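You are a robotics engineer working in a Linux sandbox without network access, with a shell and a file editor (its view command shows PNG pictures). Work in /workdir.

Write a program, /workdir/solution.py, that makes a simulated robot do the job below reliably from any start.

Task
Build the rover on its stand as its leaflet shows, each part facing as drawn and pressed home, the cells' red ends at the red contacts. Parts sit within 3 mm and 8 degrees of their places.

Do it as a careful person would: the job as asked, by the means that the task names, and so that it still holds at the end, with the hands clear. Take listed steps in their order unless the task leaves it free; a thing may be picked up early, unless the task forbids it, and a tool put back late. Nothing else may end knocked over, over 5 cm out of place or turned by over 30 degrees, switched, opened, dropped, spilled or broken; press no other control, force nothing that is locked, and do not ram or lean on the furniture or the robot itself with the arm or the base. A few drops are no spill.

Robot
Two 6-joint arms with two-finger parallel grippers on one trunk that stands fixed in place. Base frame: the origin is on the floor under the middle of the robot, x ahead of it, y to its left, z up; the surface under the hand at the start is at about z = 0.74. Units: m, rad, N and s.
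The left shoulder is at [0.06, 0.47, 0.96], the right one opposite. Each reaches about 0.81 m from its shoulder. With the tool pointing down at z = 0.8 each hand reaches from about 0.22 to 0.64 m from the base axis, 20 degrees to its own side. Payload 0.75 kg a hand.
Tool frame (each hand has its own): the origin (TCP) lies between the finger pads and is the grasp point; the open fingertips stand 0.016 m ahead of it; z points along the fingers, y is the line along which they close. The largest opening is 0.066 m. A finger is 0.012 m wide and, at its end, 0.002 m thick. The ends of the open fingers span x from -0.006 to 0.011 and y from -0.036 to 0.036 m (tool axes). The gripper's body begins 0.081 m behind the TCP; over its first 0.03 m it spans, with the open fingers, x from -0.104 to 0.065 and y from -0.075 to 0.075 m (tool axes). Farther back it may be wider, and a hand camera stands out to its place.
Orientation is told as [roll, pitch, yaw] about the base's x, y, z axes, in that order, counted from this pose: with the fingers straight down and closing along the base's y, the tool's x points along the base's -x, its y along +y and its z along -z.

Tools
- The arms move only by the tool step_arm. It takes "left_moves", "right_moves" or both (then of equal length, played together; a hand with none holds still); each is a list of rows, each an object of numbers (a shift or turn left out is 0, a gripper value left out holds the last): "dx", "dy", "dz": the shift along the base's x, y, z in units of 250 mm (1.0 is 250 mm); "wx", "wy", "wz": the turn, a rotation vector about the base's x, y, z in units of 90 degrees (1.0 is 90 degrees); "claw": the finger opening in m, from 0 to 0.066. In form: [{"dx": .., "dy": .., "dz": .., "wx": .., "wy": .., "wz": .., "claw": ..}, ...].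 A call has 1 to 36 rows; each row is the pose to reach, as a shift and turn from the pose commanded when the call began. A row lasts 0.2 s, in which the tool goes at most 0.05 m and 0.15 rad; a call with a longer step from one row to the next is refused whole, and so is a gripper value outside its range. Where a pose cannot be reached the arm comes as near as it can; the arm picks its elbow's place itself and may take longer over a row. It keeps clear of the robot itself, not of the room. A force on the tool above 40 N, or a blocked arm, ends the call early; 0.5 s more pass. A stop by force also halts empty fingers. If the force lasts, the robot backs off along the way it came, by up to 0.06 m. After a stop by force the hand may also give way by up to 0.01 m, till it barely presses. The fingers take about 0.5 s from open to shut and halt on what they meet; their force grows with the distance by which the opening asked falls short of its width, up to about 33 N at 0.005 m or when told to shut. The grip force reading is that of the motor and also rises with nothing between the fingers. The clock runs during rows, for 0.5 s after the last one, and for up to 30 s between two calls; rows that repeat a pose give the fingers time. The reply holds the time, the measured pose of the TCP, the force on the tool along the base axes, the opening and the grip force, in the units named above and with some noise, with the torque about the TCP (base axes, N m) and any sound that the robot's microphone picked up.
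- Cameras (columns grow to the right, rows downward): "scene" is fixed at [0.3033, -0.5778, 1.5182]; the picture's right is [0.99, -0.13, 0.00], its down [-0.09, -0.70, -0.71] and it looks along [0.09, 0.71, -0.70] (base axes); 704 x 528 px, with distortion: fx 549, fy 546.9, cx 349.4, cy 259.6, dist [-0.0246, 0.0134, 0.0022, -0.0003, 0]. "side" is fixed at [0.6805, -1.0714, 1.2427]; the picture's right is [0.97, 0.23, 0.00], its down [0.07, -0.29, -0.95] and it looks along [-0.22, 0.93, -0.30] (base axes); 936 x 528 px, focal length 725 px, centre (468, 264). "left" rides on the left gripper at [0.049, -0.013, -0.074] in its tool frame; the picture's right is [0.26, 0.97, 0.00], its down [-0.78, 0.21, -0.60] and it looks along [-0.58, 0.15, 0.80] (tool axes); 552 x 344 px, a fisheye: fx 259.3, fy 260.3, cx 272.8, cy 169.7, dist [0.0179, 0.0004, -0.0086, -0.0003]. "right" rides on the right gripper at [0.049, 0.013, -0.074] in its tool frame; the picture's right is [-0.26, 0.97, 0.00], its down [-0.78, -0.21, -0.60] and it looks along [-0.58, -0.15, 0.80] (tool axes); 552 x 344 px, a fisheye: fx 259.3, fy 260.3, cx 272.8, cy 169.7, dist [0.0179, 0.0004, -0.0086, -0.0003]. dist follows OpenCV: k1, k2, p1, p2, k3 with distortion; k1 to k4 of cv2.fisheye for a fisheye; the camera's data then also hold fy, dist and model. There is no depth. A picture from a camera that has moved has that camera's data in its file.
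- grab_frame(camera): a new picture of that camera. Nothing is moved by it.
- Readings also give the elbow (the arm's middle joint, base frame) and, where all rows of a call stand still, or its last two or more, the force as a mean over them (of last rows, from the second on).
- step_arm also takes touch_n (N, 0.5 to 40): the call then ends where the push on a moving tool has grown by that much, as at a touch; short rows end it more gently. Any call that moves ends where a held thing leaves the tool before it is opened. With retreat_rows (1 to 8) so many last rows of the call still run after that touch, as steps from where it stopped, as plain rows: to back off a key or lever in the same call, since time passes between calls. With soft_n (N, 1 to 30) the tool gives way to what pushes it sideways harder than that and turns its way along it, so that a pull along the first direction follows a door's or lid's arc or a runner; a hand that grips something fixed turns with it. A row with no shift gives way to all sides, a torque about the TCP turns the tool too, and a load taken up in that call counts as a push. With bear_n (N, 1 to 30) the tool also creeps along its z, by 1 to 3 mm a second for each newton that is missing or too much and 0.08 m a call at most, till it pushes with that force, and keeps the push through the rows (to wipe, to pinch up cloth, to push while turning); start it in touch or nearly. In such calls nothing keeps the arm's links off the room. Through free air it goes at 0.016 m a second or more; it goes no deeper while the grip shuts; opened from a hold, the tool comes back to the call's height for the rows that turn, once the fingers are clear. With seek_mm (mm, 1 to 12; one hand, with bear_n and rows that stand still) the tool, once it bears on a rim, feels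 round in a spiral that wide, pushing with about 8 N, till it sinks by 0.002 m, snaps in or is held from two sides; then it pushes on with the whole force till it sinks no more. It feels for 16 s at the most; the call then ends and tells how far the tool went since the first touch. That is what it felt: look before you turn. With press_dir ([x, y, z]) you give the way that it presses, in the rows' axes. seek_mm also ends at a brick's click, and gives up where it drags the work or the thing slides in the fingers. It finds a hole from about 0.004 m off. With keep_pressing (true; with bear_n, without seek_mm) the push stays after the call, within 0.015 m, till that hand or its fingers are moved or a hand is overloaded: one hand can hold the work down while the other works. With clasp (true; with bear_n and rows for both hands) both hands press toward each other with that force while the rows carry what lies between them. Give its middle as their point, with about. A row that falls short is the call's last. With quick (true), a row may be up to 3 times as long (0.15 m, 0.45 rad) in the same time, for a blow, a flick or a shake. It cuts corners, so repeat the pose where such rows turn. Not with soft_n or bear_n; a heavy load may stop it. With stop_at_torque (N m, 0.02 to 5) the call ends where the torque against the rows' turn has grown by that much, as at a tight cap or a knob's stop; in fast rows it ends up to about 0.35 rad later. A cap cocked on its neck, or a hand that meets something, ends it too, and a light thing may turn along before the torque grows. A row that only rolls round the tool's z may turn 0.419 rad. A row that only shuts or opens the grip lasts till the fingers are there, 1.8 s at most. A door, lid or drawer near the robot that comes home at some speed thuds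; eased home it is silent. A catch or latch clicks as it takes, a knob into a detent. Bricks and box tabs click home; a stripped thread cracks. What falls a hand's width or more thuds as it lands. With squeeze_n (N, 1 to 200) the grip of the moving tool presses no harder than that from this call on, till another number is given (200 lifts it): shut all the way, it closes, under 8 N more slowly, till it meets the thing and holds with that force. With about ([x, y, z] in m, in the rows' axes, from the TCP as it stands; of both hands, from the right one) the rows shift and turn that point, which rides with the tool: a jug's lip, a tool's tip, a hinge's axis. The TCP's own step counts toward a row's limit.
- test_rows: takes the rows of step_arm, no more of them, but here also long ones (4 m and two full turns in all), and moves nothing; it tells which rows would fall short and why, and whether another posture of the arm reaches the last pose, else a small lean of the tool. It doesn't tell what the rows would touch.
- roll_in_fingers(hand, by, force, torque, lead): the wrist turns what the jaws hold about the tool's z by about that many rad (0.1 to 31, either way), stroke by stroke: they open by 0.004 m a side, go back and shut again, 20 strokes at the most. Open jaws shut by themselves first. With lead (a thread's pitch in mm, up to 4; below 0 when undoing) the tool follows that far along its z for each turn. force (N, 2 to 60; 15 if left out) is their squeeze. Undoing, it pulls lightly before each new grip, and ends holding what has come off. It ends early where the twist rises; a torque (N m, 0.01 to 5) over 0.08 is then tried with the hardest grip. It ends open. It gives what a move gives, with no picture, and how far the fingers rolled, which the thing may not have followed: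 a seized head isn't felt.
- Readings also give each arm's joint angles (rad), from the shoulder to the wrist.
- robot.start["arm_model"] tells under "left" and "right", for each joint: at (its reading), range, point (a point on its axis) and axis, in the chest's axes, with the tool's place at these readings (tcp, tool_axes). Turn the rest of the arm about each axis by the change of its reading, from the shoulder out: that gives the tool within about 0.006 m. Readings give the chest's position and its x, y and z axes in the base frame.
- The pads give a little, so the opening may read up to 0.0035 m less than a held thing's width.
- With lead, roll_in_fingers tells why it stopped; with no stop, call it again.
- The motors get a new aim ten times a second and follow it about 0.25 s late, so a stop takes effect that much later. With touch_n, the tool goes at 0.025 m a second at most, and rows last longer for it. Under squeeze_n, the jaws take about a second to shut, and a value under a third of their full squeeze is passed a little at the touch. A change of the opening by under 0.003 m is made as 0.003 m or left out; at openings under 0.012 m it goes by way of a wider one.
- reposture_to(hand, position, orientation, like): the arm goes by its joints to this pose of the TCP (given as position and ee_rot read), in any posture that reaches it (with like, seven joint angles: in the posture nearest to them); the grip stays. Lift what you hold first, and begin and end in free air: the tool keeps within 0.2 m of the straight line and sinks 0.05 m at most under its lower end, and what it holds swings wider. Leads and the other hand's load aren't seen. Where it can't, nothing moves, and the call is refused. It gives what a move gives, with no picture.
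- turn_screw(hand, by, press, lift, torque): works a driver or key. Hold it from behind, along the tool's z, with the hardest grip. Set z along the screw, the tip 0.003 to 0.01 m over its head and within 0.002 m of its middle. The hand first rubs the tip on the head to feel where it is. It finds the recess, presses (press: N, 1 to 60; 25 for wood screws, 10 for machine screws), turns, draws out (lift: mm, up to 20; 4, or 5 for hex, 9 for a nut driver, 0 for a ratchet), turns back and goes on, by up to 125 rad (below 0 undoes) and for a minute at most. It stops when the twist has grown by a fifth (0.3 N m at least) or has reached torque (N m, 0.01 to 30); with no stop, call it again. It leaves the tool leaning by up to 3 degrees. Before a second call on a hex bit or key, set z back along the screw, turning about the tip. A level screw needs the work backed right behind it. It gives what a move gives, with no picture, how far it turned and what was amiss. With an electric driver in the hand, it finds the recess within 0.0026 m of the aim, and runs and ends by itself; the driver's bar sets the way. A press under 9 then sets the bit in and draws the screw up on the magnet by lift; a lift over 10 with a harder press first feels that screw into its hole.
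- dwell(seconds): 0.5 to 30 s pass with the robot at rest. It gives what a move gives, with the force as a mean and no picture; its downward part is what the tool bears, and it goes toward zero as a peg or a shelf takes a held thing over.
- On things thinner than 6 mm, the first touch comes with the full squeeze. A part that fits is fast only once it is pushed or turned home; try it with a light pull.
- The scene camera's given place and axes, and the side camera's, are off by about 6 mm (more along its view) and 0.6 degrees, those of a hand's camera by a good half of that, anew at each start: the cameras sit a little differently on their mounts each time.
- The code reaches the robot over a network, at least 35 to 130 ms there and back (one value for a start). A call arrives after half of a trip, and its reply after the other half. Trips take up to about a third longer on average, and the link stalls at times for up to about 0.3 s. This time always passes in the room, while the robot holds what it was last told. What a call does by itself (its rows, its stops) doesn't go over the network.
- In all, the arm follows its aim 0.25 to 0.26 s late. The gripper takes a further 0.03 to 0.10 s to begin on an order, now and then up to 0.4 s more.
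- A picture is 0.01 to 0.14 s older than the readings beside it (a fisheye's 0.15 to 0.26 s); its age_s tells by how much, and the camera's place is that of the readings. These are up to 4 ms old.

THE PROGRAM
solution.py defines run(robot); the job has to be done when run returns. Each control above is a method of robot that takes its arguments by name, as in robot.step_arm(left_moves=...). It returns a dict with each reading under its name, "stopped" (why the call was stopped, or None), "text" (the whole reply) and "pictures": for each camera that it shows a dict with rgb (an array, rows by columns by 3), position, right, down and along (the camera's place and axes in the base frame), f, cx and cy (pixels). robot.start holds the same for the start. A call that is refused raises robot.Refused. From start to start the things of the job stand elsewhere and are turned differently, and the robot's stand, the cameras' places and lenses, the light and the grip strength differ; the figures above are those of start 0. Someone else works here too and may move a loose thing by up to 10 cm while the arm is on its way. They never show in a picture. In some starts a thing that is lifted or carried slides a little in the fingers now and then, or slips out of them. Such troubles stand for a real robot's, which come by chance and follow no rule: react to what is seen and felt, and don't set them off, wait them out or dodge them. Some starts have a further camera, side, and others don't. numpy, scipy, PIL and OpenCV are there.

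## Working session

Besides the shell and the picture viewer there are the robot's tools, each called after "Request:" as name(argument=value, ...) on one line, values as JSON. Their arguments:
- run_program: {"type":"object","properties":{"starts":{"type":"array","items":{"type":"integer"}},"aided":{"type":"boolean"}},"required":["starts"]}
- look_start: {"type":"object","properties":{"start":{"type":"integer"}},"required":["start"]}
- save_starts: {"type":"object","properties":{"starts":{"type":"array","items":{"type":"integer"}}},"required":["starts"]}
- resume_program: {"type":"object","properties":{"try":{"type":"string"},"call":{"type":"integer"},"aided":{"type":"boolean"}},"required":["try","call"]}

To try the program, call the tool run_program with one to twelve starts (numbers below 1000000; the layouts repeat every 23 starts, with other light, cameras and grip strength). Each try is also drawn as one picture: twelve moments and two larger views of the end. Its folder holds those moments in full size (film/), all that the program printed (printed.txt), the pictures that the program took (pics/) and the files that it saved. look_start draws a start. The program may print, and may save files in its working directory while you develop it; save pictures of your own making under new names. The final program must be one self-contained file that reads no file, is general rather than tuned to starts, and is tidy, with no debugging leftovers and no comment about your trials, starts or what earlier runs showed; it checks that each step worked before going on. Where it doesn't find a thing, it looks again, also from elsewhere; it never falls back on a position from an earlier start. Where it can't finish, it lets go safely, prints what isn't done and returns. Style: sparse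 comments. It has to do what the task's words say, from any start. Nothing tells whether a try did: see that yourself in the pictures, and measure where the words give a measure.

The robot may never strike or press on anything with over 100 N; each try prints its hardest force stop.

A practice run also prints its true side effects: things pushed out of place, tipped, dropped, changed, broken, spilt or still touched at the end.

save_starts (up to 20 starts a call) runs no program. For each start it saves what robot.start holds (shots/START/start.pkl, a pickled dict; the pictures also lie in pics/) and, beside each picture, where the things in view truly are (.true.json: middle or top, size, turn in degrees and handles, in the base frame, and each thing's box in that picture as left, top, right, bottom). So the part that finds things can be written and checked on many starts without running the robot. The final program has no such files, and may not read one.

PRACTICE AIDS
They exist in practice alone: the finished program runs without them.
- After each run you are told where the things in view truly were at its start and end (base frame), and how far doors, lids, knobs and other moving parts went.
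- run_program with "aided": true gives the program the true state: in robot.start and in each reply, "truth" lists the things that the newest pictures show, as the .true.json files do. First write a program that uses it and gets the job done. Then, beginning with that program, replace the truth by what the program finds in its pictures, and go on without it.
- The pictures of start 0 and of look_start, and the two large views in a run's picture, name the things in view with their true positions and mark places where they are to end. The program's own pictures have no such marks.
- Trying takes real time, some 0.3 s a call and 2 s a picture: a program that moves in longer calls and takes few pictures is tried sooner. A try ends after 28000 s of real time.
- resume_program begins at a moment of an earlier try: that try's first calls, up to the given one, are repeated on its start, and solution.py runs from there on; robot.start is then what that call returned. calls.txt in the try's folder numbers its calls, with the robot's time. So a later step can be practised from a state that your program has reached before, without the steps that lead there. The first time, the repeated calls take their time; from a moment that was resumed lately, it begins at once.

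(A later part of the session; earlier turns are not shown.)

```bash
cd /workdir; cat src/i_plan.py; cat src/g_parts.py
```

```text
# ---------------------------------------------------------------- planning

HANDOVER, RELAY, DETOUR, SKEW = 6.0, 5.0, 25.0, 0.14
SKEWS = [(0, 0)], [(15, 0), (-15, 0), (0, 12), (0, -12)], [(a, b) for a in (-24, 0, 24) for b in (-18, 0, 18) if a or b]
OPEN, RELEASE, STANDOFF, STROKE_GAP, PLATE = 9.0, 4.0, 35.0, 9.0, 4.5
BACK = pose((0, 0, -STANDOFF))


def hardship(arm, Ts, widths, opening, obstacles, also=(), slack=0.0):
    """How awkward and how tight each tool pose is; inf where it, or it shifted in these ways, can't be taken."""
    shape = Ts.shape[:-2]
    Ts, widths = Ts.reshape(-1, 4, 4), np.broadcast_to(widths, shape).ravel()
    index = np.flatnonzero(Ts[:, 2, 3] - 110 * Ts[:, 2, 2] > 25)
    cost, q = np.full(len(Ts), np.inf), np.zeros((len(Ts), 6))
    q[index], cost[index] = arm.strain(Ts[index])
    for shift in also:
        index = np.flatnonzero(np.isfinite(cost))
        cost[index] += 0.2 * arm.strain(poses(Ts[index, :3, 3] + shift, Ts[index, :3, :3]))[1]
    for T in arm.shunned:
        cost += 3 * np.exp(-(length(Ts[:, :3, 3] - T[:3, 3]) / 25) ** 2 - 2 * ((Ts[:, :3, :3] - T[:3, :3]) ** 2).sum((1, 2)))
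    room = np.full(len(Ts), 5.0)
    for extra in (None, *{opening, 0}):
        index = np.flatnonzero(np.isfinite(cost) & (room > 0))
        for k in np.array_split(index, len(index) // 3000 + 1):
            spheres = arm.limb(q[k]) if extra is None else hand_at(Ts[k], widths[k] + extra, arm.side)
            room[k] = np.minimum(room[k], clearance(obstacles, *spheres, 5) + slack)
    return (cost + tightness(room)).reshape(shape)


def skewed(Ts, skew):
    """Tool poses turned about their pads, by angles about the vertical and about the level line across the jaws."""
    R = about(2, np.full(Ts.shape[:-2], skew[0] * DEG))
    if skew[1]:
        across = unit(np.cross(Ts[..., :3, 1], EZ)).reshape(-1, 3)
        R = R @ Rotation.from_rotvec(across * skew[1] * DEG).as_matrix().reshape(R.shape)
    R = R @ Ts[..., :3, :3]
    return poses(Ts[..., :3, :3] @ PAD + Ts[..., :3, 3] - R @ PAD, R)


def touches(arm, spots, costs, way, obstacles, avoid=None):
    """Tool poses that press the shut fingertips on one of the spots, the points that touch and the costs; best first."""
    R = np.array([swing(EZ, d) for d in sphere_points(400) if d @ way > 0.4])[:, None] @ about(2, np.arange(12) * np.pi / 6)
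    # Both fingers share the push: one alone, lying at a slant, digs in.
    R = np.tile(R[np.abs(R[..., 1] @ way) < 0.36], (len(spots), 1, 1))
    spots, costs = (np.repeat(x, len(R) // len(x), 0) for x in (spots, costs))
    tips = (1.8, 0, 16) + (4.9, 2.1, 0) * np.clip(6 * way @ R, -1, 1)
    Ts = poses(spots - (R @ tips[..., None])[..., 0], R)
    costs = costs + (np.arccos(np.clip(R[..., 2] @ way, -1, 1)) / (45 * DEG)) ** 2
    costs += hardship(arm, poses(Ts[:, :3, 3] - 3 * way, R), 0.0, 0, obstacles, [-30 * way, 25 * way])
    some = np.flatnonzero(np.isfinite(costs))
    if avoid and len(some):
        room = np.minimum(*(sphere_gap(*spheres, *avoid) for spheres in (hand_at(Ts[some], 0.0, arm.side), arm.limb(arm.strain(Ts[some])[0]))))
        costs[some] += 3 * tightness((room - 15) / 25 + 0.2)
    some = np.argsort(costs)[:np.isfinite(costs).sum()]
    return Ts[some], tips[some], costs[some]


def unsteadiness(helper, seat):
    """What it costs that the arm which is to hold the chassis down stands far from the rests."""
    return seat.overhangs * np.clip((length(RESTS - helper.chain.shoulder[:2]).min() - 690) / 5, 0, 7)


class Plan:
    """What each grasp of a part costs each arm on the way to its goal, regrasps included.

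    The goal is one of several poses of the part; in this plain plan, any place on the mat."""

    def __init__(self, bench, part):
        self.bench, self.part, self.kind, self.grasps, self.sweeps = bench, part, part.kind, part.kind.grasps, 0
        self.values = {arm: self.ending(arm, self.grasps.Ts, self.grasps.widths).min(1) for arm in bench.arms}

    def ending(self, arm, Gs, widths, slack=0.0):
        """The cost of bringing the part to each of its goals with each grasp."""
        return np.minimum(lying_cost(self.kind, Gs, widths), RELAY)[:, None]

    def things(self, *but):
        return [body for body in self.bench.obstacles(self.part, *but) if body[0] is not BENCH]

    def worth(self, arm):
        return self.values[arm] + self.grasps.costs

    def takers(self, arm, G, width):
        """Grasps with which the other arm could take the part over: costs, indices and poses in the part's frame."""
        taker, grasps, symmetries = self.bench.other(arm), self.grasps, self.kind.symmetries
        index = grasps.best(self.worth(taker), 600 // len(symmetries))
        index = np.union1d(index, np.argsort(self.worth(taker))[:600 // len(symmetries)])
        Gs, index = (symmetries @ grasps.Ts[index, None]).reshape(-1, 4, 4), index.repeat(len(symmetries))
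        facing = Gs[:, :3, 2] @ G[:3, 2]
        cost = HANDOVER + self.worth(taker)[index] + 1.5 * (1 + facing) ** 2
        keep = np.flatnonzero(np.isfinite(cost) & (facing < 0.3) & ~self.kind.edgewise(Gs))
        keep = keep[np.argsort(cost[keep])[:450]]
        mine, sizes = hand_at(np.array([G, G]), np.array([width - 2, width + RELEASE]), arm.side)
        room = sphere_gap(*hand_at(Gs[keep], grasps.widths[index[keep]] + OPEN / 2, taker.side), mine.reshape(-1, 3), np.tile(sizes, 2) + 2)
        # Jaws that close the same way must not reach in between each other.
        mine, sizes = hand_at(G, np.array(0.0), arm.side)
        nested = (np.abs(Gs[keep, :3, 1] @ G[:3, 1]) > 0.6) & (sphere_gap(*hand_at(Gs[keep], np.array(0.0), taker.side), mine, sizes) < 3)
        cost = cost[keep] + tightness(~nested * room / 3)
        order = np.argsort(cost)[:np.isfinite(cost).sum()]
        return cost[order], index[keep[order]], Gs[keep[order]]

    def lying_value(self):
        return RELAY + min((self.worth(arm) + self.grasps.laying).min() for arm in self.values)

    def sweep(self, favourites):
        """Allows for one more regrasp."""
        lying, updates = self.lying_value(), {}
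        for arm, values in self.values.items():
            updates[arm] = np.minimum(values, lying + self.grasps.laying)
            spread = self.grasps.best(self.grasps.costs + self.grasps.laying, 24)
            for k in np.union1d(self.grasps.best(favourites[arm], 24), spread):
                if updates[arm][k] > HANDOVER + self.worth(self.bench.other(arm)).min():
                    updates[arm][k] = self.takers(arm, self.grasps.Ts[k], self.grasps.widths[k])[0].min(initial=updates[arm][k])
        self.values, self.sweeps = updates, self.sweeps + 1

    def reaching(self, arm, Ts, widths, opening):
        """What it costs to bring the open fingers from the standoff to each tool pose."""
        obstacles, widths = self.bench.obstacles(self.part), np.broadcast_to(widths, Ts.shape[:-2])
        cost = hardship(arm, Ts, widths, opening, obstacles, [25 * EZ], self.bench.leeway)
        for share in (1, 0.4):
            ok = np.isfinite(cost)
            cost[ok] += 0.2 * hardship(arm, Ts[ok] @ pose(share * BACK[:3, 3]), widths[ok] + opening, 0, obstacles, (), self.bench.leeway)
        return cost

    def picking(self, arm, T, index, skew=(0, 0)):
        """What it costs to take the part from pose T with these grasps, in each of its like poses."""
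        Ts = skewed(T @ self.kind.symmetries @ self.grasps.Ts[index, None], skew)
        cost = self.reaching(arm, Ts, self.grasps.widths[index, None], OPEN + 0.3 * np.abs(skew).sum())
        return cost + 1 + Ts[..., 2, 2] + SKEW * np.abs(skew) @ (1, 1.5)

    def hidden(self, arm, T):
        """The share of the part that the hand's camera can't see from the standoff of a tool pose."""
        eye = (T @ BACK @ arm.mount)[:3, 3]
        sight = apply(self.part.T, self.kind.skin) - eye
        return np.mean(cast(self.bench.bodies(self.part), eye, unit(sight))[0] < length(sight) - 3)

    def picks(self):
        """The ways to pick the part up, best first: cost, arm, grasp, its width and its skew."""
        everything, found = np.arange(len(self.grasps.Ts)), []
        for skews in SKEWS:
            if min((cost.min() for *_, cost in found), default=np.inf) > 3:
                found += [(arm, skew, self.picking(arm, self.part.T, everything, skew)) for arm in self.values for skew in skews]
        favourites = {arm: np.min([cost.min(1) for other, _, cost in found if other is arm], 0) + self.grasps.costs for arm in self.values}
        least = min(favourites[arm].min() for arm in self.values) + min(self.worth(arm).min() for arm in self.values)
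        while self.sweeps < 3 and min((favourites[arm] + self.values[arm]).min() for arm in self.values) > least + RELAY * (self.sweeps + 1) + 3 * self.sweeps:
            self.sweep(favourites)
        ways = []
        for arm, skew, cost in found:
            # A grasp with no known way onward still gets the part out to where it can be laid down.
            total = cost + np.minimum(self.worth(arm), self.grasps.costs + DETOUR)[:, None]
            for k in self.grasps.best(total.min(1), 12):
                for like in np.argsort(total[k])[:np.isfinite(total[k]).sum()][:7:3]:
                    ways.append((total[k, like], arm, self.kind.symmetries[like] @ self.grasps.Ts[k], self.grasps.widths[k], skew))
        ways = [(cost + 8 * self.hidden(arm, skewed(self.part.T @ G, skew)) ** 2, arm, G, width, skew)
                for cost, arm, G, width, skew in sorted(ways, key=lambda way: way[0])[:60]]
        return sorted(ways, key=lambda way: way[0])

    def meetings(self, arm, G, width):
        """Poses of the part in the air at which the other arm can take it, with that arm's grasp; best first."""
        taker, obstacles, found = self.bench.other(arm), self.bench.obstacles(self.part), []
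        costs, index, Gs = self.takers(arm, G, width)
        middle = (arm.chain.shoulder + taker.chain.shoulder) / 2 * (1, 1, 0)
        Ts = poses(middle + RANDOM.uniform((230, -200, 70), (380, 200, 260), (6000, 3)), Rotation.random(6000, random_state=RANDOM).as_matrix())
        Ts = Ts @ pose(-apply(G, PAD))
        own = arm.strain(Ts @ G)[1] + (Ts @ G)[:, 2, 3] / 200
        Ts, own = Ts[np.isfinite(own)], own[np.isfinite(own)]
        for k in np.sort(np.unique(self.grasps.family[index], return_index=True)[1])[:6]:
            wide = self.grasps.widths[index[k]]
            cost = costs[k] + own + taker.strain(Ts @ Gs[k])[1] + taker.strain(Ts @ Gs[k] @ BACK)[1]
            some = np.argsort(cost)[:min(60, np.isfinite(cost).sum())]
            for hand, grasp, gap in ((arm, G, width), (taker, Gs[k], wide)):
                centres, radii = hand_at(Ts[some] @ grasp, gap + OPEN, hand.side)
                cost[some] += tightness(clearance(obstacles, centres, radii + 25) / 10) + hardship(hand, Ts[some] @ grasp @ BACK, gap, OPEN, obstacles)
            found += [(cost[j], Ts[j], Gs[k], wide) for j in some if np.isfinite(cost[j])]
        return sorted(found, key=lambda way: way[0])

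    def lay_downs(self, arm, G, width, flat=True):
        """Costs of leaving the part on a free spot of the mat, on its safe side or on any, and these poses."""
        kind, spots = self.kind, RANDOM.uniform((-165, -360, 0), (250, 360, 0), (900, 3))
        spots = spots[clearance(self.things(), spots[:, None] + 5 * EZ, np.ones(1), 80) > self.part.shape.radius + 8]
        spots = spots[RANDOM.integers(len(spots), size=3000)]
        if flat:
            Ts = poses(spots, about(2, RANDOM.uniform(0, 2 * np.pi, len(spots)))) @ kind.lying
            Ts = Ts @ kind.symmetries[RANDOM.integers(len(kind.symmetries), size=len(Ts))]
        else:
            Ts = kind.laid(Rotation.random(len(spots), random_state=RANDOM).as_matrix(), spots)
        lifts = RANDOM.choice((0, 2.5), len(Ts))
        cost = lifts / 2 + self.reaching(arm, poses(Ts[:, :3, 3] + np.outer(lifts, EZ), Ts[:, :3, :3]) @ G, width, OPEN)
        cost += np.maximum(np.abs(spots[:, :2] - (20, 0)) - (140, 290), 0).sum(1) / 30 + np.maximum(self.bench.remoteness(spots) - 570, 0) / 30
        cost += (not flat) * (Ts[:, 2, :3] @ kind.centre + Ts[:, 2, 3]) / 3
        return cost[np.isfinite(cost)][:300], Ts[np.isfinite(cost)][:300]

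    def relays(self, arm, G, width):
        """Poses on the mat in which to leave the part for a better grasp, with their costs; best first."""
        cost, Ts = self.lay_downs(arm, G, width)
        onward = np.full(len(Ts), np.inf)
        for taker in self.values:
            index = self.grasps.best(self.worth(taker) + self.grasps.laying, 12)
            tools = Ts[:, None, None] @ self.kind.symmetries @ self.grasps.Ts[index, None]
            rough = taker.strain(tools)[1] + 2 * (1 + tools[..., 2, 2]) + np.where(tools[..., 2, 2] < -0.6, 0, np.inf)
            rough = (rough.min(2) + self.worth(taker)[index]).min(1, initial=np.inf)
            for j in np.argsort(cost + rough)[:min(12, np.isfinite(rough).sum())]:
                onward[j] = min(onward[j], (self.picking(taker, Ts[j], index).min(1) + self.worth(taker)[index]).min())
        cost = RELAY + cost + onward
        return [(cost[j], Ts[j]) for j in np.argsort(cost)[:np.isfinite(cost).sum()]]


class Seating(Plan):
    """The goals are the part's like poses in its seat."""

    def __init__(self, bench, part, seat):
        self.seat, self.goals = seat, part.kind.symmetries
        super().__init__(bench, part)

    def ending(self, arm, Gs, widths, slack=0.0):
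        seat, goal = self.seat, self.bench.rover @ self.seat.T
        Ts = goal @ self.goals @ Gs[:, None]
        reach = Ts[..., :3, :3] @ PAD + Ts[..., :3, 3] - apply(goal, self.kind.tip)
        moment, lean = np.cross(reach, seat.push), np.arccos(np.clip(Ts[..., :3, 2] @ seat.push, -1, 1))
        cost = (0.1 * np.abs((moment * Ts[..., :3, 1]).sum(-1)) + 0.04 * length(moment) + (lean / (48 * DEG)) ** 2
                + 0.03 * np.maximum(np.abs(reach @ seat.push) - 30, 0) + unsteadiness(self.bench.other(arm), seat))
        shifts = [-(seat.depth + 25) * seat.push, (10 - 15 * seat.push[2]) * seat.push]
        return cost + hardship(arm, Ts, widths[:, None], RELEASE, self.bench.obstacles(self.part), shifts, slack + self.bench.leeway / 2)


class Raking(Plan):
    """The goals are strokes in which a long part, stood on end, pushes another one to where it is easier to take."""

    def __init__(self, bench, stick, part):
        self.bench, self.part, self.goals, self.costs = bench, stick, [], []
        things = self.things(part)
        ways = [distance * rot(angle * DEG * EZ)[:, 0] for angle in range(0, 360, 15) for distance in (40, 70, 100, 130)]
        for cost, way in sorted(((self.pushing(part, things, way), way) for way in ways), key=lambda pair: pair[0]):
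            if cost < np.inf and len(self.goals) < 80 and all(length(way - other) > 40 for _, other in self.goals):
                for extra, T in self.stances(part, things, way):
                    self.goals.append((T, way))
                    self.costs.append(cost + extra)
        if not self.goals:
            raise Trouble(f"the {part.name} can't be raked in")
        super().__init__(bench, stick)

    def pushing(self, part, things, way):
        """What it costs to have a part pushed this way: less where it ends near the robot and far from other things."""
        skin, end = apply(part.T, part.skin) - self.bench.sunk(part) * EZ, part.middle + way
        shifts = [way + 45 * EZ] + [share * way + 2.5 * EZ for share in np.linspace(1, 15 / length(way), 10)]
        room, remoteness = clearance(things, skin + np.array(shifts)[:, None], np.ones(len(skin)), 40), self.bench.remoteness(end)
        if room.min() < 0 or (np.abs(end[:2] - (50, 0)) > (220, 390)).any() or remoteness > max(self.bench.remoteness(part.middle) - 15, 620):
            return np.inf
        return max(remoteness - 600, 0) / 12 + 60 / (room[:2].min() + 5) + length(way) / 100

    def stances(self, part, things, way):
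        """Costs and poses of the stick behind a part from which it is free to go that way."""
        shape, heading = self.part.shape, swing(EX, unit(way + 0.01 * EY))
        skin, centre = apply(part.T, part.skin) - self.bench.sunk(part) * EZ, apply(part.T, part.kind.centre) * (1, 1, 0)
        behind, axis = ((centre - skin) @ unit(way)).max() + STROKE_GAP, np.eye(3)[shape.half.argmax()]
        path = np.linspace(0, 1, 10)[:, None, None] * (way + STROKE_GAP * unit(way)) + 4 * EZ
        for foot, spin, tilt in itertools.product((-axis, axis), range(4), (0, 25)):
            R = rot(-tilt * DEG * EY) @ heading @ rot(spin * np.pi / 2 * EZ) @ swing(foot, -EZ)
            points = shape.points @ R.T
            sole = points[points[:, 2] < points[:, 2].min() + 8] @ heading
            toe = heading @ (sole[:, 0].max() + behind, (sole[:, 1].min() + sole[:, 1].max()) / 2, sole[:, 2].min())
            for floor in (0, PLATE)[:1 + (skin[:, 2].max() > 2 * PLATE + 1)]:
                T = pose(centre + floor * EZ - toe, R)
                if clearance(things, apply(T, self.part.skin) + path, np.ones(len(self.part.skin)), 8).min() > 3:
                    yield 15 / np.ptp(sole[:, 1]) + tilt / 25 + floor / 3, T
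                    break

    def ending(self, arm, Gs, widths, slack=0.0):
        starts, ways = map(np.array, zip(*self.goals))
        cost = np.tile(self.costs, (len(Gs), 1))
        for share in (0, 1.1, 0.5):
            g, k = np.nonzero(np.isfinite(cost))
            Ts = poses(starts[k, :3, 3] + share * ways[k], starts[k, :3, :3]) @ Gs[g]
            cost[g, k] += hardship(arm, Ts, widths[g], 0, self.bench.obstacles(self.part), [35 * EZ], slack - 3) / 2
        return cost


# ---------------------------------------------------------------- parts

class Kind:
    """A kind of part: its shape, telling colours, the side it lies safely on, where to pinch it and its symmetry."""

    def __init__(self, solids, keys, underside, pinches, turns=1, axis=EZ, flips=False, edge=(0, 0, 0)):
        self.shape, self.keys, self.axis, self.round = Shape(solids, 0.7), keys, axis, turns > 4
        self.pinches, self.edge = pinches, edge
        shape = self.shape
        self.symmetries = np.array([pose(shape.middle, rot(axis * 2 * np.pi * k / turns) @ flip) @ pose(-shape.middle)
                                    for flip in [np.eye(3), rot(EZ * np.pi)][:1 + flips] for k in range(turns)])
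        self.tip = self.symmetries[:, :3, 3].mean(0)
        self.skin = shape.points[np.argsort(shape.lot)[:70]]
        self.corners = shape.vertices[ConvexHull(shape.vertices).vertices]
        mass = shape.halves.prod(1)
        self.centre = mass @ shape.centres / mass.sum()
        planes = hull(self.corners)[0]
        heights = -(planes[:, :3] @ self.centre + planes[:, 3])
        self.downs = np.array([n for n, h in zip(planes[:, :3], heights) if (planes[:, :3] @ n * h - heights).max() < 1e-3])
        self.rests = []
        for down in self.downs:
            if all((self.symmetries[:, :3, :3] @ down @ R[2]).min() > -0.98 for R in self.rests):
                self.rests.append(swing(down, -EZ))
        self.lying = self.laid(swing(self.downs[np.argmax(self.downs @ underside)], -EZ), np.zeros(3))

    def grasps(self):
        return Grasps(self)

    def edgewise(self, Gs):
        """Whether grasps hold the part by a thin edge, which a hard squeeze could shoot out of the fingers."""
        return np.abs(Gs[..., :3, 1] @ self.edge) > 0.9

    def lowest(self, Ts):
        return (Ts[..., 2, :3] @ self.corners.T).min(-1) + Ts[..., 2, 3]

    def laid(self, R, spot, floor=0.0):
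        """Poses with the given rotations, their middle over a spot and their lowest point on a floor."""
        Ts = poses(spot - R @ self.shape.middle, R)
        Ts[..., 2, 3] += floor - self.lowest(Ts)
        return Ts

    def unrest(self, Ts):
        """How far poses are from lying flat on the mat, from 0 to 1."""
        tilt = np.arccos(np.clip((-Ts[:, 2, :3] @ self.downs.T).max(1), -1, 1))
        return 1 - np.exp(-(tilt / (10 * DEG)) ** 2 - (self.lowest(Ts) / 5) ** 2)

    def gap(self, A, B):
        """Shift of the middle and turn from pose A to pose B, symmetry aside."""
        traces = np.einsum("ij,kij->k", A[:3, :3].T @ B[:3, :3], self.symmetries[:, :3, :3])
        turn = np.arccos(np.clip((traces.max() - 1) / 2, -1, 1))
        if self.round:
            cosine = (A[:3, :3] @ self.axis) @ (B[:3, :3] @ self.axis)
            turn = np.arccos(min(1, abs(cosine) if len(self.symmetries) > 24 else max(cosine, -1)))
        return np.linalg.norm(apply(A, self.shape.middle) - apply(B, self.shape.middle)), turn

    def distinct(self, Ts, count, shift, turn):
        kept = []
        for T in Ts:
            if len(kept) < count and all((np.array(self.gap(K, T)) > (shift, turn * DEG)).any() for K in kept):
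                kept.append(T)
        return np.array(kept)

    def scorer(self, pictures, spot, reach):
        clues = [Clues(picture, spot, self.shape.radius + reach) for picture in pictures]
        support = supporter(self.shape, clues, 1.0 if self.keys else 2.0)
        return lambda Ts, spread: (support(Ts, spread) - 0.12 * self.unrest(Ts)
                                   - 0.05 * np.maximum(-self.lowest(Ts) - 2 - spread / 2, 0))

    def guesses(self, score, spot, doubt, known=()):
        """Likely poses of a loose part whose middle is about doubt mm from a spot; the best comes first."""
        R = (about(2, np.arange(36) * 10 * DEG)[:, None] @ np.array(self.rests)).reshape(-1, 3, 3)
        R = np.concatenate([np.resize(R, (1300, 3, 3)), Rotation.random(900, random_state=RANDOM).as_matrix()])
        Ts = self.laid(R, spot + RANDOM.normal(size=(len(R), 3)) * doubt * 0.6)
        lift = np.maximum(spot[2] - Ts[:, 2, :3] @ self.shape.middle - Ts[:, 2, 3], 0)
        Ts[:, 2, 3] += lift * (RANDOM.random(len(Ts)) < 0.4)
        size = max(2.5, self.shape.radius / 6)
        Ts = self.distinct(Ts[np.argsort(-score(Ts, max(size, doubt / 2)))[:200]], 14, 2.5 * size, 28)
        Ts = np.concatenate([Ts, np.reshape(known, (-1, 4, 4))])
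        turn = min(14, 400 / self.shape.radius)
        Ts = anneal(score, Ts, self.shape.middle, size * np.array([1, 0.8, 0.6, 0.5]), turn * np.array([1, 0.8, 0.6, 0.5]))[0]
        R = Ts[0, :3, :3] @ np.concatenate([about(axis, np.arange(1, 18) * 20 * DEG) for axis in range(3)])
        turned = self.laid(R, apply(Ts[0], self.shape.middle), max(self.lowest(Ts[0]), 0))
        Ts = np.concatenate([self.distinct(Ts, 5, size, 15), self.distinct(turned[np.argsort(-score(turned, size))], 4, size, 15)])
        scale = np.array([0.5, 0.4, 0.3, 0.2, 0.15])
        return anneal(score, Ts, self.shape.middle, size * scale, turn * scale, 36)


class Grasps:
    """Tool poses in a part's frame that pinch it, with their widths and costs."""

    def __init__(self, kind):
        Ts, widths, costs, family = map(np.concatenate, zip(*itertools.starmap(self.pinching, kind.pinches)))
        centres, radii = hand_at(Ts, widths + 6)
        free = clearance([(kind.shape, pose())], centres, radii, 3) > 0
        self.Ts, self.widths, self.costs = Ts[free], widths[free], costs[free]
        self.family = np.unique(family[free], axis=0, return_inverse=True)[1].ravel()
        self.laying = lying_cost(kind, self.Ts, self.widths)

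    @staticmethod
    def pinching(axis, centre, half, cost):
        """Grasps across a block: from all round, at several spots and depths."""
        closing, half = np.eye(3)["xyz".index(axis)], np.array(half, float)
        u, v = np.eye(3)[closing == 0]
        spots = [np.linspace(-1, 1, n) * (h - 3) if n > 1 else [0] for h in (half @ u, half @ v) for n in [min(int(h / 5.5) * 2 + 1, 5)]]
        angle, flip, a, b, back = np.array(list(itertools.product(range(0, 360, 15), (-1, 1), *spots, (0, 1.2, 2.4, 3.6)))).T
        y, z = np.outer(flip, closing), np.outer(np.cos(angle * DEG), u) + np.outer(np.sin(angle * DEG), v)
        R = np.stack([np.cross(y, z), y, z], -1)
        pads = np.outer(a, u) + np.outer(b, v) - back[:, None] * z
        patch = np.array([(i, 0, k) for i in range(-4, 5, 2) for k in range(-4, 5, 2)]) @ R.transpose(0, 2, 1) + pads[:, None]
        overlap = np.clip((half - np.abs(patch)) / 2 + 0.5, 0, 1)[..., closing == 0].prod(2).mean(1)
        overlap /= overlap.max()
        family = np.c_[angle // 30, flip, (pads + centre + back[:, None] * z) // 14, np.abs(y)]
        found = poses(pads + centre - R @ PAD, R), np.full(len(R), 2 * half @ closing), cost + 0.12 * back + 1.5 * (1 - overlap), family
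        return [x[overlap > 0.4] for x in found]

    def best(self, costs, count):
        """Indices of the cheapest grasps that differ from each other."""
        order = np.argsort(costs)[:np.isfinite(costs).sum()]
        return order[np.sort(np.unique(self.family[order], return_index=True)[1])][:count]


def tightness(room):
    return np.where(room > 0.2, 1.5 * np.exp(-np.abs(room)), np.inf)


def lying_cost(kind, Ts, widths):
    """What it costs to set a part down on the mat, or take it from there, with each grasp."""
    centres, radii = hand_at(Ts, widths + 6)
    up = (kind.lying @ kind.symmetries)[:, 2]
    up = np.unique(up.round(3), axis=0)
    return np.min([tightness((centres @ row[:3] + row[3] - radii).min(1)) + 2 * (1 + Ts[:, :3, 2] @ row[:3]) for row in up], 0)


# A pinch is a closing axis, the middle and half sizes of the block between the fingers, and a cost.
KINDS = {
    "cell": Kind(cell(), ("lime",), -EZ, [("x", (0, 0, 9), (9, 11, 4), 0)], 24, EY),
    "wheel": Kind(wheel(), ("yellow",), EY, [("x", (0, 0, 0), (27.7, 8, 4), 0), ("y", (0, 0, 21), (5.4, 10, 5), 0.5)], 24, EY, True),
    "computer": Kind(computer(), ("green",), -EZ, [
        ("y", (35.5, 0, 9.1), (8.4, 15.2, 7.5), 0.3), ("x", (35.5, 0, 9.1), (8.4, 10, 7.5), 0.6),
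        ("y", (-27, 0, 5.6), (4.6, 14.7, 4), 0.5), ("x", (-27, 0, 5.6), (4.6, 10, 4), 0.5),
        ("y", (6, 0, 3.9), (5, 12.2, 2.3), 1), ("x", (6, 0, 3.9), (12.2, 5, 2.3), 1),
        ("z", (0, 22, 0.8), (25, 5, 0.8), 2.5), ("z", (0, -22, 0.8), (25, 5, 0.8), 2.5)]),
    "bumper": Kind(bumper(), ("red",), EX, [("x", (0, 0, 14), (6, 40, 6), 0), ("z", (0, 33, 14), (6, 13, 6), 0.3),
                                            ("z", (0, -33, 14), (6, 13, 6), 0.3)], 2),
    "motor board": Kind(motor_board(), ("red", "blue"), -EX, [
        ("y", (0, 0, 8.3), (12, 20, 0.8), 0.5), ("y", (-7, 0, 13.5), (4.3, 19.3, 5.2), 0.3),
        ("x", (-7, 0, 14), (4.3, 5, 4.7), 0.5), ("x", (0, 0, 8.3), (12, 14, 0.8), 0.7),
        ("z", (7, 0, 8.7), (4, 5, 1.2), 2), ("y", (0, 0, 3.7), (2.2, 12.5, 3.7), 0.7)]),
    "range sensor": Kind(range_sensor(), ("teal",), -EX, [
        ("y", (0, 0, 21.5), (1.2, 22.5, 10.5), 0), ("x", (-6.2, 13, 21.8), (7.4, 5.4, 5.4), 0.3),
        ("x", (-6.2, -13, 21.8), (7.4, 5.4, 5.4), 0.3), ("y", (0, 0, 5.4), (1.2, 5, 5.4), 1)]),
    "fuse": Kind(fuse(), ("pink",), EX, [("y", (0, 0, 15), (2.5, 9.5, 5), 0), ("y", (0, 0, 10), (2.5, 9.5, 3), 0.3),
                                         ("x", (0, 0, 13.5), (2.5, 5, 6.5), 0.8), ("z", (0, 0, 10), (2.5, 5, 10), 1.5)], 2, edge=EZ),
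    "heat sink": Kind(heat_sink(), ("copper",), -EZ, [("y", (0, 0, 8), (10, 10, 8), 0), ("z", (0, 0, 8), (10, 10, 8), 1)], 4),
    "lamp": Kind(lamp(), ("orange",), -EZ, [("y", (0, 0, 14), (4, 7, 6), 0), ("y", (0, 0, 4), (3, 3.5, 4), 1.5)], 24),
    "scanner": Kind(scanner(), ("white",), -EZ, [("y", (0, 0, 23), (4, 21, 11), 0), ("y", (0, 0, 6), (4, 6, 5.4), 1.5)], 24),
    "mast": Kind(mast(), (), -EX, [("y", (0, 0, 43), (5.4, 6.6, 28), 0), ("x", (0, 0, 43), (8, 5.4, 28), 0),
                                   ("y", (-2, 0, 88), (10.9, 17, 13), 0.1), ("x", (-2, 0, 98), (11, 10, 4), 0.8)]),
}


class Part:
    """T is where it lies, None while that isn't known; grip is its pose in its holder's tool frame."""

    def __init__(self, name):
        self.name, self.kind = name, KINDS[name]
        self.shape, self.skin = self.kind.shape, self.kind.skin
        self.T = self.holder = self.grip = self.width = self.seat = None
        self.dismissed, self.likeness, self.facing, self.pressed = [], 0.0, 0.0, 0

    @property
    def middle(self):
        return apply(self.T, self.shape.middle)


# A push beyond the end of the stand tips the chassis, unless a fingertip holds it down on one of the rests.
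STAND_END, RESTS = -65.7, np.array([(74, 0), (42.6, 7), (42.6, -7)])


class Seat:
    """A part's place on the chassis: how high above it the part meets the rim and is surely in, and where to press it."""

    def __init__(self, name, at, depth, inside, tops, push=-EZ):
        self.name, self.T, self.depth, self.inside, self.tops, self.push = name, pose(at), depth, inside, tops, push
        self.overhangs = at[0] < STAND_END


SEATS = [Seat("cell", (x, 0, 56.5), 16, 10, [(0, 0, 18)]) for x in (24.0, -9.8)]
SEATS += [Seat("fuse", (63.8, -28.8, 56.2), 7, 4.2, [(0, 0, 20)])]
SEATS += [Seat("lamp", (-58.55, y, 55.4), 8, 4.8, [(0, 0, 24)]) for y in (-30.75, 30.75)]
SEATS += [Seat("computer", (7.1, 0, 81.5), 6, 2.8, [(6, 0, 2.4), (-12, 0, 1.6)]),
          Seat("heat sink", (13.1, 0, 83.9), 4, 1.8, [(0, 0, 16)]),
          Seat("motor board", (-19.9, 0, 83.6), 7.5, 4.3, [(1, 0, 9.1), (-4.5, 5, 18.7), (-4.5, -5, 18.7)]),
          Seat("scanner", (86.6, 0, 65.5), 12, 8, [(-2, 0, 36)]),
          Seat("bumper", (-104.25, 0, 55.05), 8, 4.8, [(0, 0, 20)]),
          Seat("range sensor", (-81.4, 0, 58.4), 11, 7, [(0, 0, 32)]),
          Seat("mast", (-55.55, 0, 56.45), 12, 8, [(0, 0, 102)])]
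SEATS += [Seat("wheel", (x, side * 56.7, 40.7), 12, 7, [(0, side * 9, 7)], -side * EY) for side in (-1, 1) for x in (59.0, -44.5)]
RACKED = {"cell": [pose((x, 159.8, 4)) for x in (-75.7, -115.7)], "wheel": [pose((92.2, 171 + 46 * k, 31.7)) for k in range(4)]}
```

```bash
cd /workdir; sed -n 1,260p src/j_build.py
```

```text
# ---------------------------------------------------------------- handling parts

class OutOfReach(Trouble):
    """No hand can get its fingers round a part."""


STEPS, SETBACKS, FAR, STICKS = 20, 9, 675, ("mast", "bumper")


class Handler(Finder):
    """Picks parts up, regrasps them and sets them down."""

    @staticmethod
    def held(part):
        return part.holder.tool @ part.grip

    @staticmethod
    def pinch(arm, part, G):
        arm.grip(0, 12 if part.kind.edgewise(G) else 200)

    def close_on(self, arm, part, seen, G, width, skew=(0, 0)):
        """From the standoff: moves the fingers round a part seen at this pose and shuts them; gives the grip."""
        T = skewed(seen @ G, skew)
        if not arm.glide(T @ pose((0, 0, -15)), 0.3) or arm.creep(T, PAD, T[:3, 2], 7) > 2.5 + self.leeway:
            raise Trouble(f"the fingers can't get round the {part.name}")
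        error = between(pose(PAD), inv(G) @ inv(seen) @ arm.tool @ pose(PAD)) * (1, 0, 1, 0, 1, 0)
        self.pinch(arm, part, G)
        dbg("closed", part.name, error[[0, 2]], "gap %.1f of %.1f" % (arm.gap, width), arm.reading("grasp_force"))
        if not max(0.9 * width - 2.5, 0.15) < arm.gap < width + 3.5:
            raise Trouble(f"the {part.name} isn't between the fingers")
        return inv(G @ nudged(pose(PAD), error) @ pose(-PAD))

    def let_go(self, arm, T):
        """Opens the fingers as far as there is room, leaving their part at pose T, and draws the hand back."""
        part, opening = arm.load, arm.gap + np.array([16, 12, 9, 6.0])
        arm.load = part.holder = None
        roomy = clearance(self.obstacles(part), *hand_at(np.array([arm.tool] * 4), opening, arm.side)) > 1
        part.T = T
        arm.grip(opening[roomy.argmax() if roomy.any() else -1])
        self.withdraw(arm)

    def withdraw(self, arm):
        tool = arm.tool
        ways = [STANDOFF * unit(k * EZ - tool[:3, 2]) for k in (0, 0.4, 1, 3)]
        rooms = [self.room(arm, np.array([arm.joints(shifted(tool, way * k)) for k in (0.25, 0.5, 1)])).min()
                 if np.isfinite(arm.strain(shifted(tool, way)[None])[1][0]) else -np.inf for way in ways]
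        arm.glide(shifted(tool, ways[np.argmax(np.minimum(rooms, 1) - np.arange(4) * 0.3)]), 0.2)

    def fetch(self, plan, lift=30 * EZ):
        """Picks a part up from where it was just examined."""
        part = plan.part
        seen, part.T = part.T, shifted(part.T, -self.sunk(part) * EZ)
        for cost, arm, G, width, skew in plan.picks()[:10]:
            self.park(self.other(arm))
            T, opening = skewed(part.T @ G, skew), width + OPEN + 0.3 * np.abs(skew).sum()
            route = self.route(arm, arm.joints(T @ BACK), opening)
            dbg("pick", part.name, arm.name, "cost %.1f" % cost, skew, width, G[:3, 2], apply(G, PAD), "sunk %.1f" % (seen - part.T)[2, 3], "" if route else "NO ROUTE")
            if route:
                break
        else:
            raise OutOfReach(f"the {part.name} can't be reached")
        try:
            if not arm.follow(route, claw=opening):
                raise Trouble("the arm was stopped on its way")
            seen, score = self.match(part, seen, [self.look(arm, part)], (2, 2, 1), (2, 2, 4))
            if score < FAINTEST:
                raise Trouble(f"the {part.name} isn't where it was seen")
            part.grip = self.close_on(arm, part, seen, G, width, skew)
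        except Trouble:
            arm.shunned.append(T)
            arm.grip(opening)
            self.withdraw(arm)
            raise
        arm.load, part.holder, part.width, part.likeness = part, arm, width, score
        arm.glide(shifted(arm.tool, lift), 0.2)
        try:
            self.check_grip(arm)
        except Missing:
            arm.shunned.append(T)
            raise

    def check_grip(self, arm, witness=None):
        """Looks at how the part sits in the fingers, with the other hand's camera too if that is the witness."""
        part = arm.load
        pictures = [self.look(hand, part) for hand in (witness, arm) if hand]
        pictures, tool = [p for p in pictures[:-1] if p.sighted] + pictures[-1:], arm.tool
        alone, T = len(pictures) == 1, tool @ part.grip
        seen, score = self.match(part, T, pictures, (2, 0.5, 1.5) if alone else 2.5, (2, 6, 2) if alone else (3, 6, 3), tool[:3, :3])
        if score < 0.6 * part.likeness or not alone:
            wider = self.match(part, T, pictures, (6, 1.5, 6), (6, 25, 6), tool[:3, :3])
            seen, score = wider if wider[1] > score + 0.1 else (seen, score)
        dbg("grip" if alone else "watch", part.name, "%.2f" % score, "gap %.1f" % arm.gap, ang(between(part.grip @ pose(part.kind.tip), inv(tool) @ seen @ pose(part.kind.tip))), "BLIND" * bool(witness and alone))
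        if arm.gap < 0.6 and (part.width > 3 or score < FAINTEST):
            part.T = T
            arm.load = part.holder = None
            raise Missing(part, "has slipped out")
        if score > 0.1:
            part.grip, part.likeness = inv(tool) @ seen, score if alone else part.likeness

    def carry(self, arm, T):
        """Brings the held part to a pose."""
        self.travel(arm, arm.joints(T @ inv(arm.load.grip)), pace=0.7)
        self.check_grip(arm)

    def hand_over(self, giver, T, G, width):
        part, taker = giver.load, self.other(giver)
        self.carry(giver, T)
        self.travel(taker, taker.joints(self.held(part) @ G @ BACK), width + OPEN)
        seen, score = self.match(part, self.held(part), [self.look(taker, part)], 2, 2)
        try:
            if score < FAINTEST:
                raise Trouble(f"the {taker.name} hand can't make out the {part.name}")
            grip = self.close_on(taker, part, seen, G, width)
            giver.grip(part.width + OPEN)
            if giver.gap < part.width + OPEN / 2:
                self.pinch(giver, part, inv(part.grip))
                raise Trouble("the fingers are in each other's way")
        except Trouble:
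            taker.grip(width + OPEN)
            taker.glide(taker.tool @ BACK, 0.3)
            raise
        giver.load, taker.load = None, part
        part.holder, part.grip, part.width, part.likeness = taker, grip, width, score
        giver.glide(giver.tool @ BACK, 0.2)
        giver.glide(giver.tool @ BACK)
        self.park(giver)
        self.check_grip(taker)

    def set_down(self, arm, T):
        part = arm.load
        self.carry(arm, shifted(T, 30 * EZ))
        arm.glide(shifted(T, 8 * EZ) @ inv(part.grip), 0.3)
        arm.creep(shifted(T, -1.5 * EZ) @ inv(part.grip), apply(part.grip, part.shape.middle), -EZ)
        self.let_go(arm, self.held(part))

    def put_aside(self, arm):
        plan = Plan(self, arm.load)
        self.park(self.other(arm))
        for flat in (True, False):
            costs, Ts = plan.lay_downs(arm, inv(arm.load.grip), arm.load.width, flat)
            if len(costs):
                return self.set_down(arm, Ts[costs.argmin()])
        raise Trouble(f"no place to leave the {arm.load.name}")

    def forward(self, plan, finish):
        """Finishes a plan with the grasp that holds the part, or has it grasped anew where that is the better way."""
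        part = plan.part
        arm, G = part.holder, inv(part.grip)
        if arm.gap > part.width + 0.6 + self.leeway:
            self.put_aside(arm)
            raise Trouble(f"the {part.name} sat askew in the fingers")
        direct = plan.ending(arm, G[None], np.array([part.width]), 1.5)[0]
        ways = [(direct.min(), finish, [plan.goals[direct.argmin()]])]
        if direct.min() > RELAY:
            for _ in range(3):
                ways += [(cost, self.hand_over, rest) for cost, *rest in plan.meetings(arm, G, part.width)[:1]]
                ways += [(cost, self.set_down, rest) for cost, *rest in plan.relays(arm, G, part.width)[:1]]
                if min(way[0] for way in ways) < np.inf:
                    break
                plan.sweep({arm: plan.grasps.costs for arm in self.arms})
        cost, action, arguments = min(ways, key=lambda way: way[0])
        dbg("next", part.name, arm.name, [(getattr(way[1], "__name__", "finish"), round(float(way[0]), 1)) for way in ways])
        if np.isinf(cost):
            return self.put_aside(arm)
        self.park(self.other(arm))
        return action(arm, *arguments)

    def persist(self, name, step, near=(0, 0, 0)):
        """Repeats a step on a loose part until it succeeds, with a little less room to spare after each setback."""
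        setbacks, fumbles, shaken, reason = 0, 0, False, f"the {name} isn't in place"
        for arm in self.arms:
            arm.shunned = []
        for _ in range(STEPS):
            spare, self.leeway = [part for part in self.parts if part.name == name and not part.seat], min(setbacks / 2, 2)
            part = min(spare, key=lambda part: -1 if part.holder else np.inf if part.T is None else length(part.middle - near))
            if part.T is None:
                self.search(spare)
                continue
            try:
                for arm in self.arms:
                    if arm.load and shaken:
                        self.check_grip(arm)
                    if arm.load and (arm.load is not part or fumbles > 1):
                        self.put_aside(arm)
                fumbles, shaken = fumbles if part.holder else 0, False
                if step(part):
                    return
            except Missing as trouble:
                dbg("!!", trouble)
                spot, trouble.part.T, reason = trouble.part.middle, None, trouble
                self.survey(spot)
            except Trouble as trouble:
                dbg("!!", trouble)
                setbacks, fumbles, shaken, reason = setbacks + 1, fumbles + 1, True, trouble
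                if part.seat:
                    return
                if setbacks == SETBACKS:
                    break
        raise Trouble(reason)

    # ------------------------------------------------------------ parts that lie too far away

    def stroke(self, arm, goal):
        """Feels for the mat with the end of the held part and draws it along just above."""
        (start, way), stick = goal, arm.load
        self.carry(arm, shifted(start, 35 * EZ))
        T, feet = start @ inv(stick.grip), apply(start, stick.kind.corners)
        foot = apply(inv(T), feet[feet[:, 2].argmin()])
        height = min(cast(self.bodies(), corner + EZ, -EZ[None])[0][0] - 1 for corner in feet)
        if not arm.glide(shifted(T, 10 * EZ), 0.3):
            raise Trouble("the arm was stopped on its way")
        arm.creep(shifted(T, -(height + 4) * EZ), foot, -EZ)
        arm.ease(foot, -EZ)
        T = shifted(arm.tool, (height + 1.5) * EZ)
        dbg("stroke", stick.name, arm.name, way, "height %.1f" % apply(arm.tool, foot)[2])
        drawn = arm.glide(T, 0.1) and arm.glide(shifted(T, way + STROKE_GAP * unit(way)), 0.12)
        arm.glide(shifted(arm.tool, 35 * EZ - 5 * unit(way)), 0.2)
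        return way if drawn else way / 2

    def raking(self, part):
        """The best plan for pushing a part toward the robot with a long one."""
        plans = [(DETOUR, None)]
        sticks = [other for other in self.parts if other.name in STICKS and other.T is not None and not other.seat and other is not part]
        for stick in [stick for stick in sticks if stick.holder] or sticks:
            with contextlib.suppress(Trouble):
                plan = Raking(self, stick, part)
                plans.append((0 if stick.holder else min((way[0] for way in plan.picks()), default=np.inf), plan))
        dbg("rake", part.name, part.middle, [(plan and plan.part.name, round(float(cost), 1)) for cost, plan in plans])
        plan = min(plans, key=lambda pair: pair[0])[1]
        if not plan:
            raise Trouble(f"the {part.name} can't be reached")
        return plan

    def rake(self, part):
        def stroke(arm, goal):
            part.T = shifted(part.T, self.stroke(arm, goal))
            return True

        def step(stick):
            if stick.holder:
                return self.forward(plan, stroke)
            self.examine(stick)
            self.fetch(plan)

        for _ in range(3):
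            plan = self.raking(part)
            self.persist(plan.part.name, step)
            self.examine(part)
            if self.remoteness(part.middle) < FAR:
                break

    def obtain(self, plan):
        """Picks a part up, or rakes it in where no hand gets to it."""
        try:
            self.fetch(plan)
        except OutOfReach:
            if self.remoteness(plan.part.middle) < FAR and self.leeway < 1.5:
                raise
```

```bash
cd /workdir; sed -n 260,500p src/j_build.py
```

```text
                raise
            self.rake(plan.part)

    def bring_near(self, part):
        if part.holder:
            self.put_aside(part.holder)
        elif self.remoteness(part.middle) > FAR:
            self.examine(part)
            self.obtain(Plan(self, part))
        return not part.holder and self.remoteness(part.middle) <= FAR and not any(arm.load for arm in self.arms)


# ---------------------------------------------------------------- building

# Steps of push and of the rubbing force across it, in newtons.
FEELING = (6, 0), (7, 1.5), (7, 2.5), (7, 2.5), (8, 3.5)
PRESSING = (13, 0), (19, 0), (24, 0), (28, 0), (28, 2), (31, 0), (30, 3)
HOLDING = 9


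class Builder(Handler):
    """Sets the parts in and presses them home."""

    def place(self, seat, like, height=0.0):
        return shifted(self.rover @ seat.T @ like, -height * seat.push)

    def touch(self, arm, spots, costs, way, avoid=None):
        """Sets the fingertips on the best of these spots; gives the point of the tool that touches."""
        Ts, tips, costs = touches(arm, spots, costs, way, self.obstacles(), avoid)
        for T, tip, cost in zip(Ts[:40:4], tips[::4], costs[::4]):
            route = self.route(arm, arm.joints(shifted(T, -30 * way)), 0)
            if route and arm.follow(route, claw=0):
                self.look(arm)
                dbg("touch", arm.name, apply(T, tip), T[:3, 2], "cost %.1f" % cost, "gap %.1f" % arm.gap)
                if arm.glide(shifted(T, -8 * way), 0.3):
                    arm.creep(shifted(T, 5 * way), tip, way, 5)
                    return tip
        raise Trouble(f"the {arm.name} hand finds no way to press")

    @staticmethod
    def lift_off(arm, point, way):
        """Takes the fingertips off again, standing them more upright where they cling."""
        arm.ease(point, way)
        begin = arm.tool @ pose(point)
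        for turn in (0, 12, 24):
            T = nudged(begin, np.r_[0, 0, 0, unit(np.cross(begin[:3, 2], way)) * turn * DEG]) @ pose(-point)
            if turn:
                arm.glide(T, 0.2)
            arm.glide(shifted(T, -9 * way), 0.1)
            dbg("  lift", arm.name, turn, "%.1f" % apart(T, arm.tool)[0], arm.force)
            if apart(T, arm.tool)[0] > 6 or arm.force @ way < 4:
                break
        arm.glide(shifted(arm.tool, -22 * way), 0.2)

    def swept(self, arm, seat):
        """Spheres that fill the room which an arm takes as it works at a seat."""
        tools = [shifted(arm.tool, k * seat.push) for k in (-20, 0, seat.depth + 12)]
        centres, radii = self.bulk(arm, np.array([arm.joints(T) for T in tools]))
        return centres.reshape(-1, 3), np.tile(radii, len(tools))

    @contextlib.contextmanager
    def steadied(self, worker, seat):
        """Holds the chassis down with the other hand where a push could tip it; tells whether a push is safe."""
        arm, tip = self.other(worker), None
        if seat.overhangs:
            spots = apply(self.rover, np.c_[RESTS, np.full(len(RESTS), 200)])
            spots[:, 2] -= [cast(self.bodies(), spot + (0, 2, 0), -EZ[None])[0][0] for spot in spots]
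            with contextlib.suppress(Trouble):
                tip = self.touch(arm, spots, (130 / (spots[:, 0] - STAND_END)) ** 2, -EZ, self.swept(worker, seat))
                for _ in range(2):
                    arm.bear(HOLDING, tip, -EZ)
            dbg("hold" if tip is not None else "no hold")
        yield tip is not None or not seat.overhangs
        if tip is not None:
            self.lift_off(arm, tip, -EZ)

    def watch(self, arm, seat, eyes):
        """Looks at the held part from a second side too, another one than the last of these eyes."""
        part, helper = arm.load, self.other(arm)
        marks = apply(self.held(part), np.vstack([part.skin[:6], [part.kind.tip] * 3]))
        with contextlib.suppress(Trouble):
            self.go_to_view(helper, marks, 160 + part.shape.radius / 3, elevation=35, but=[part],
                            unlike=[(arm.tool @ arm.mount)[:3, 3]] + eyes[-1:], avoid=self.swept(arm, seat))
            eyes.append((helper.tool @ helper.mount)[:3, 3])
            dbg("  eyes", length(eyes[-1] - marks.mean(0)), np.degrees(np.arccos(unit(eyes[-1] - marks.mean(0)) @ unit((arm.tool @ arm.mount)[:3, 3] - marks.mean(0)))))
        self.check_grip(arm, helper)

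    def line_up(self, arm, seat, like, eyes):
        """Holds the part just off its socket."""
        part = arm.load
        for again in (False, True, True):
            if not arm.glide(self.place(seat, like, seat.depth + 10) @ inv(part.grip), 0.2):
                raise Trouble("the arm was stopped on its way")
            grip = part.grip
            if again:
                self.check_grip(arm, self.other(arm))
            else:
                self.watch(arm, seat, eyes)
            if (np.array(part.kind.gap(grip, part.grip)) < (2.5, 2.5 * DEG)).all():
                break
        dbg("  facing %.1f" % part.facing) if part.name == "mast" else 0
        if part.facing < -0.5:
            part.grip, part.facing = part.grip @ ABOUT_FACE, -part.facing
            arm.glide(shifted(arm.tool, -25 * seat.push), 0.2)
            raise Trouble(f"the {part.name} faces the wrong way")
        if not arm.reaches(self.place(seat, like, -2) @ inv(part.grip)):
            arm.shunned.append(arm.tool)
            raise Trouble(f"the {part.name} doesn't reach its seat as it is held")

    def drive(self, arm, seat, goal, firmly):
        """Feels for the socket and, once the part stands in it, presses it in."""
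        part, snaps, way = arm.load, self.link.snaps, seat.push
        point, target = apply(part.grip, part.kind.tip), apply(goal, part.kind.tip)

        def errors():
            error = target - apply(arm.tool, point)
            dbg("  feel", -error, "push %.1f" % arm.push(way), arm.force)
            return error @ way, error - (error @ way) * way

        arm.creep(goal @ inv(part.grip), point, way, seat.depth)
        left, aside = errors()
        for force, rub in FEELING:
            if left < seat.inside or length(aside) > 5 or self.link.snaps > snaps:
                break
            firmly &= arm.bear(force, point, way, rub, unit(aside) * np.clip(1.5 * length(aside) - 0.8, 0, 2.5))
            left, aside = errors()
        if firmly and left < seat.inside + 1.4 and length(aside) < 3.5:
            self.press(arm, point, way, left, snaps)
        arm.ease(point, way)

    def press(self, arm, point, way, travel, snaps):
        """Pushes ever harder until a part has snapped home since that count, or gives way where it shouldn't."""
        begin, self.link.jolted = apply(arm.tool, point), True
        for force, rub in PRESSING:
            moved = apply(arm.tool, point) - begin
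            if self.link.snaps > snaps or length(np.cross(moved, way)) > 5 or moved @ way > travel + 3 + 0.2 * arm.push(way):
                break
            if not arm.bear(force, point, way, rub):
                break
            dbg("  press", apply(arm.tool, point) - begin, "push %.1f" % arm.push(way), arm.force, self.link.snaps - snaps)

    def perched(self, part, seat, T):
        """Whether a part at pose T stands in its socket."""
        goal = self.place(seat, pose())
        error = apply(T, part.kind.tip) - apply(goal, part.kind.tip)
        return (part.kind.gap(T, goal)[1] < 8 * DEG and length(np.cross(error, seat.push)) < 2.2
                and -3 < -error @ seat.push < seat.inside + 0.5)

    def settle(self, part, seat):
        part.seat, part.T = seat, self.place(seat, pose())

    def insert(self, seat, arm, like):
        """Sets the held part in its socket and lets go once it has snapped home or stands there safely."""
        part, snaps, eyes = arm.load, self.link.snaps, []
        part.pressed = 0
        self.carry(arm, self.place(seat, like, seat.depth + 25))
        for attempt in range(3):
            self.line_up(arm, seat, like, eyes)
            dbg("peck", part.name, attempt)
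            astray = 0.5 * attempt * unit(np.cross(seat.push, RANDOM.normal(size=3)))
            with self.steadied(arm, seat) as safe:
                self.drive(arm, seat, shifted(self.place(seat, like), astray), safe)
            if self.link.snaps <= snaps:
                self.watch(arm, seat, eyes)
                dbg("unsnapped", part.name, ang(between(self.place(seat, like) @ pose(part.kind.tip), self.held(part) @ pose(part.kind.tip))))
            if self.link.snaps > snaps or self.perched(part, seat, self.held(part)):
                self.let_go(arm, self.held(part))
                if self.link.snaps > snaps:
                    self.settle(part, seat)
                self.look(arm)
                dbg_after(self, arm, part, seat, like)
                return
            arm.glide(shifted(arm.tool, -(seat.depth + 5) * seat.push), 0.1)
        arm.shunned.append(self.place(seat, like) @ inv(part.grip))
        raise Trouble(f"the {part.name} doesn't go in")

    def press_home(self, part, seat):
        """Presses a part that stands in its socket home with the fingertips."""
        goal, snaps = self.place(seat, pose()), self.link.snaps
        height = (apply(goal, part.kind.tip) - apply(part.T, part.kind.tip)) @ seat.push
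        spots, costs = apply(goal, seat.tops) - height * seat.push, np.zeros(len(seat.tops))
        arm = min(self.arms, key=lambda arm: touches(arm, spots, costs, seat.push, self.obstacles())[2].min(initial=99)
                  + unsteadiness(self.other(arm), seat))
        self.park(self.other(arm))
        tip = self.touch(arm, spots, costs, seat.push)
        arm.shunned.append(arm.tool)
        with self.steadied(arm, seat) as safe:
            if safe:
                self.press(arm, tip, seat.push, max(height, 0) + 1, snaps)
                part.pressed += 1
            arm.ease(tip, seat.push)
        self.lift_off(arm, tip, seat.push)
        if self.link.snaps > snaps:
            self.settle(part, seat)
        self.look(arm)
        dbg("pressed home", part.name, bool(part.seat), "%.1f" % height)

    def advance(self, seat, part):
        """Takes a part one step toward its seat; True once it is home."""
        if part.holder:
            self.forward(Seating(self, part, seat), functools.partial(self.insert, seat))
            return bool(part.seat)
        self.examine(part)
        shift, turn = part.kind.gap(part.T, self.place(seat, pose()))
        dbg("lies", part.name, "%.1f %.1f" % (shift, turn / DEG), part.pressed)
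        if not self.perched(part, seat, part.T):
            self.obtain(Seating(self, part, seat))
        elif part.pressed < 3:
            self.press_home(part, seat)
        elif shift < 2 and turn < 4 * DEG:
            self.settle(part, seat)
        else:
            self.fetch(Seating(self, part, seat), -(seat.depth + 12) * seat.push)
        return bool(part.seat)

    def fill(self, seat):
        if seat is SEATS[0] or seat.name == "bumper":
            # Only the bumper can rake the mast in, so the mast comes near while the bumper is still loose.
            with contextlib.suppress(Trouble):
                self.persist("mast", self.bring_near)
        self.persist(seat.name, functools.partial(self.advance, seat), seat.T[:3, 3])

    def finish(self):
        """Lays down whatever is still held and takes the hands away."""
        for arm in sorted(self.arms, key=lambda arm: bool(arm.load)):
            with contextlib.suppress(Trouble):
                if arm.load:
                    self.put_aside(arm)
            with contextlib.suppress(Trouble):
                self.park(arm)


def run(robot):
    builder = Builder(robot, [Part(seat.name) for seat in SEATS])
    try:
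        builder.survey(pictures=builder.set_up())
        for seat in SEATS:
            builder.fill(seat)
    except Trouble as trouble:
        print(f"Not finished: {trouble}. Not in place:", ", ".join(part.name for part in builder.parts if not part.seat))
    builder.finish()
```

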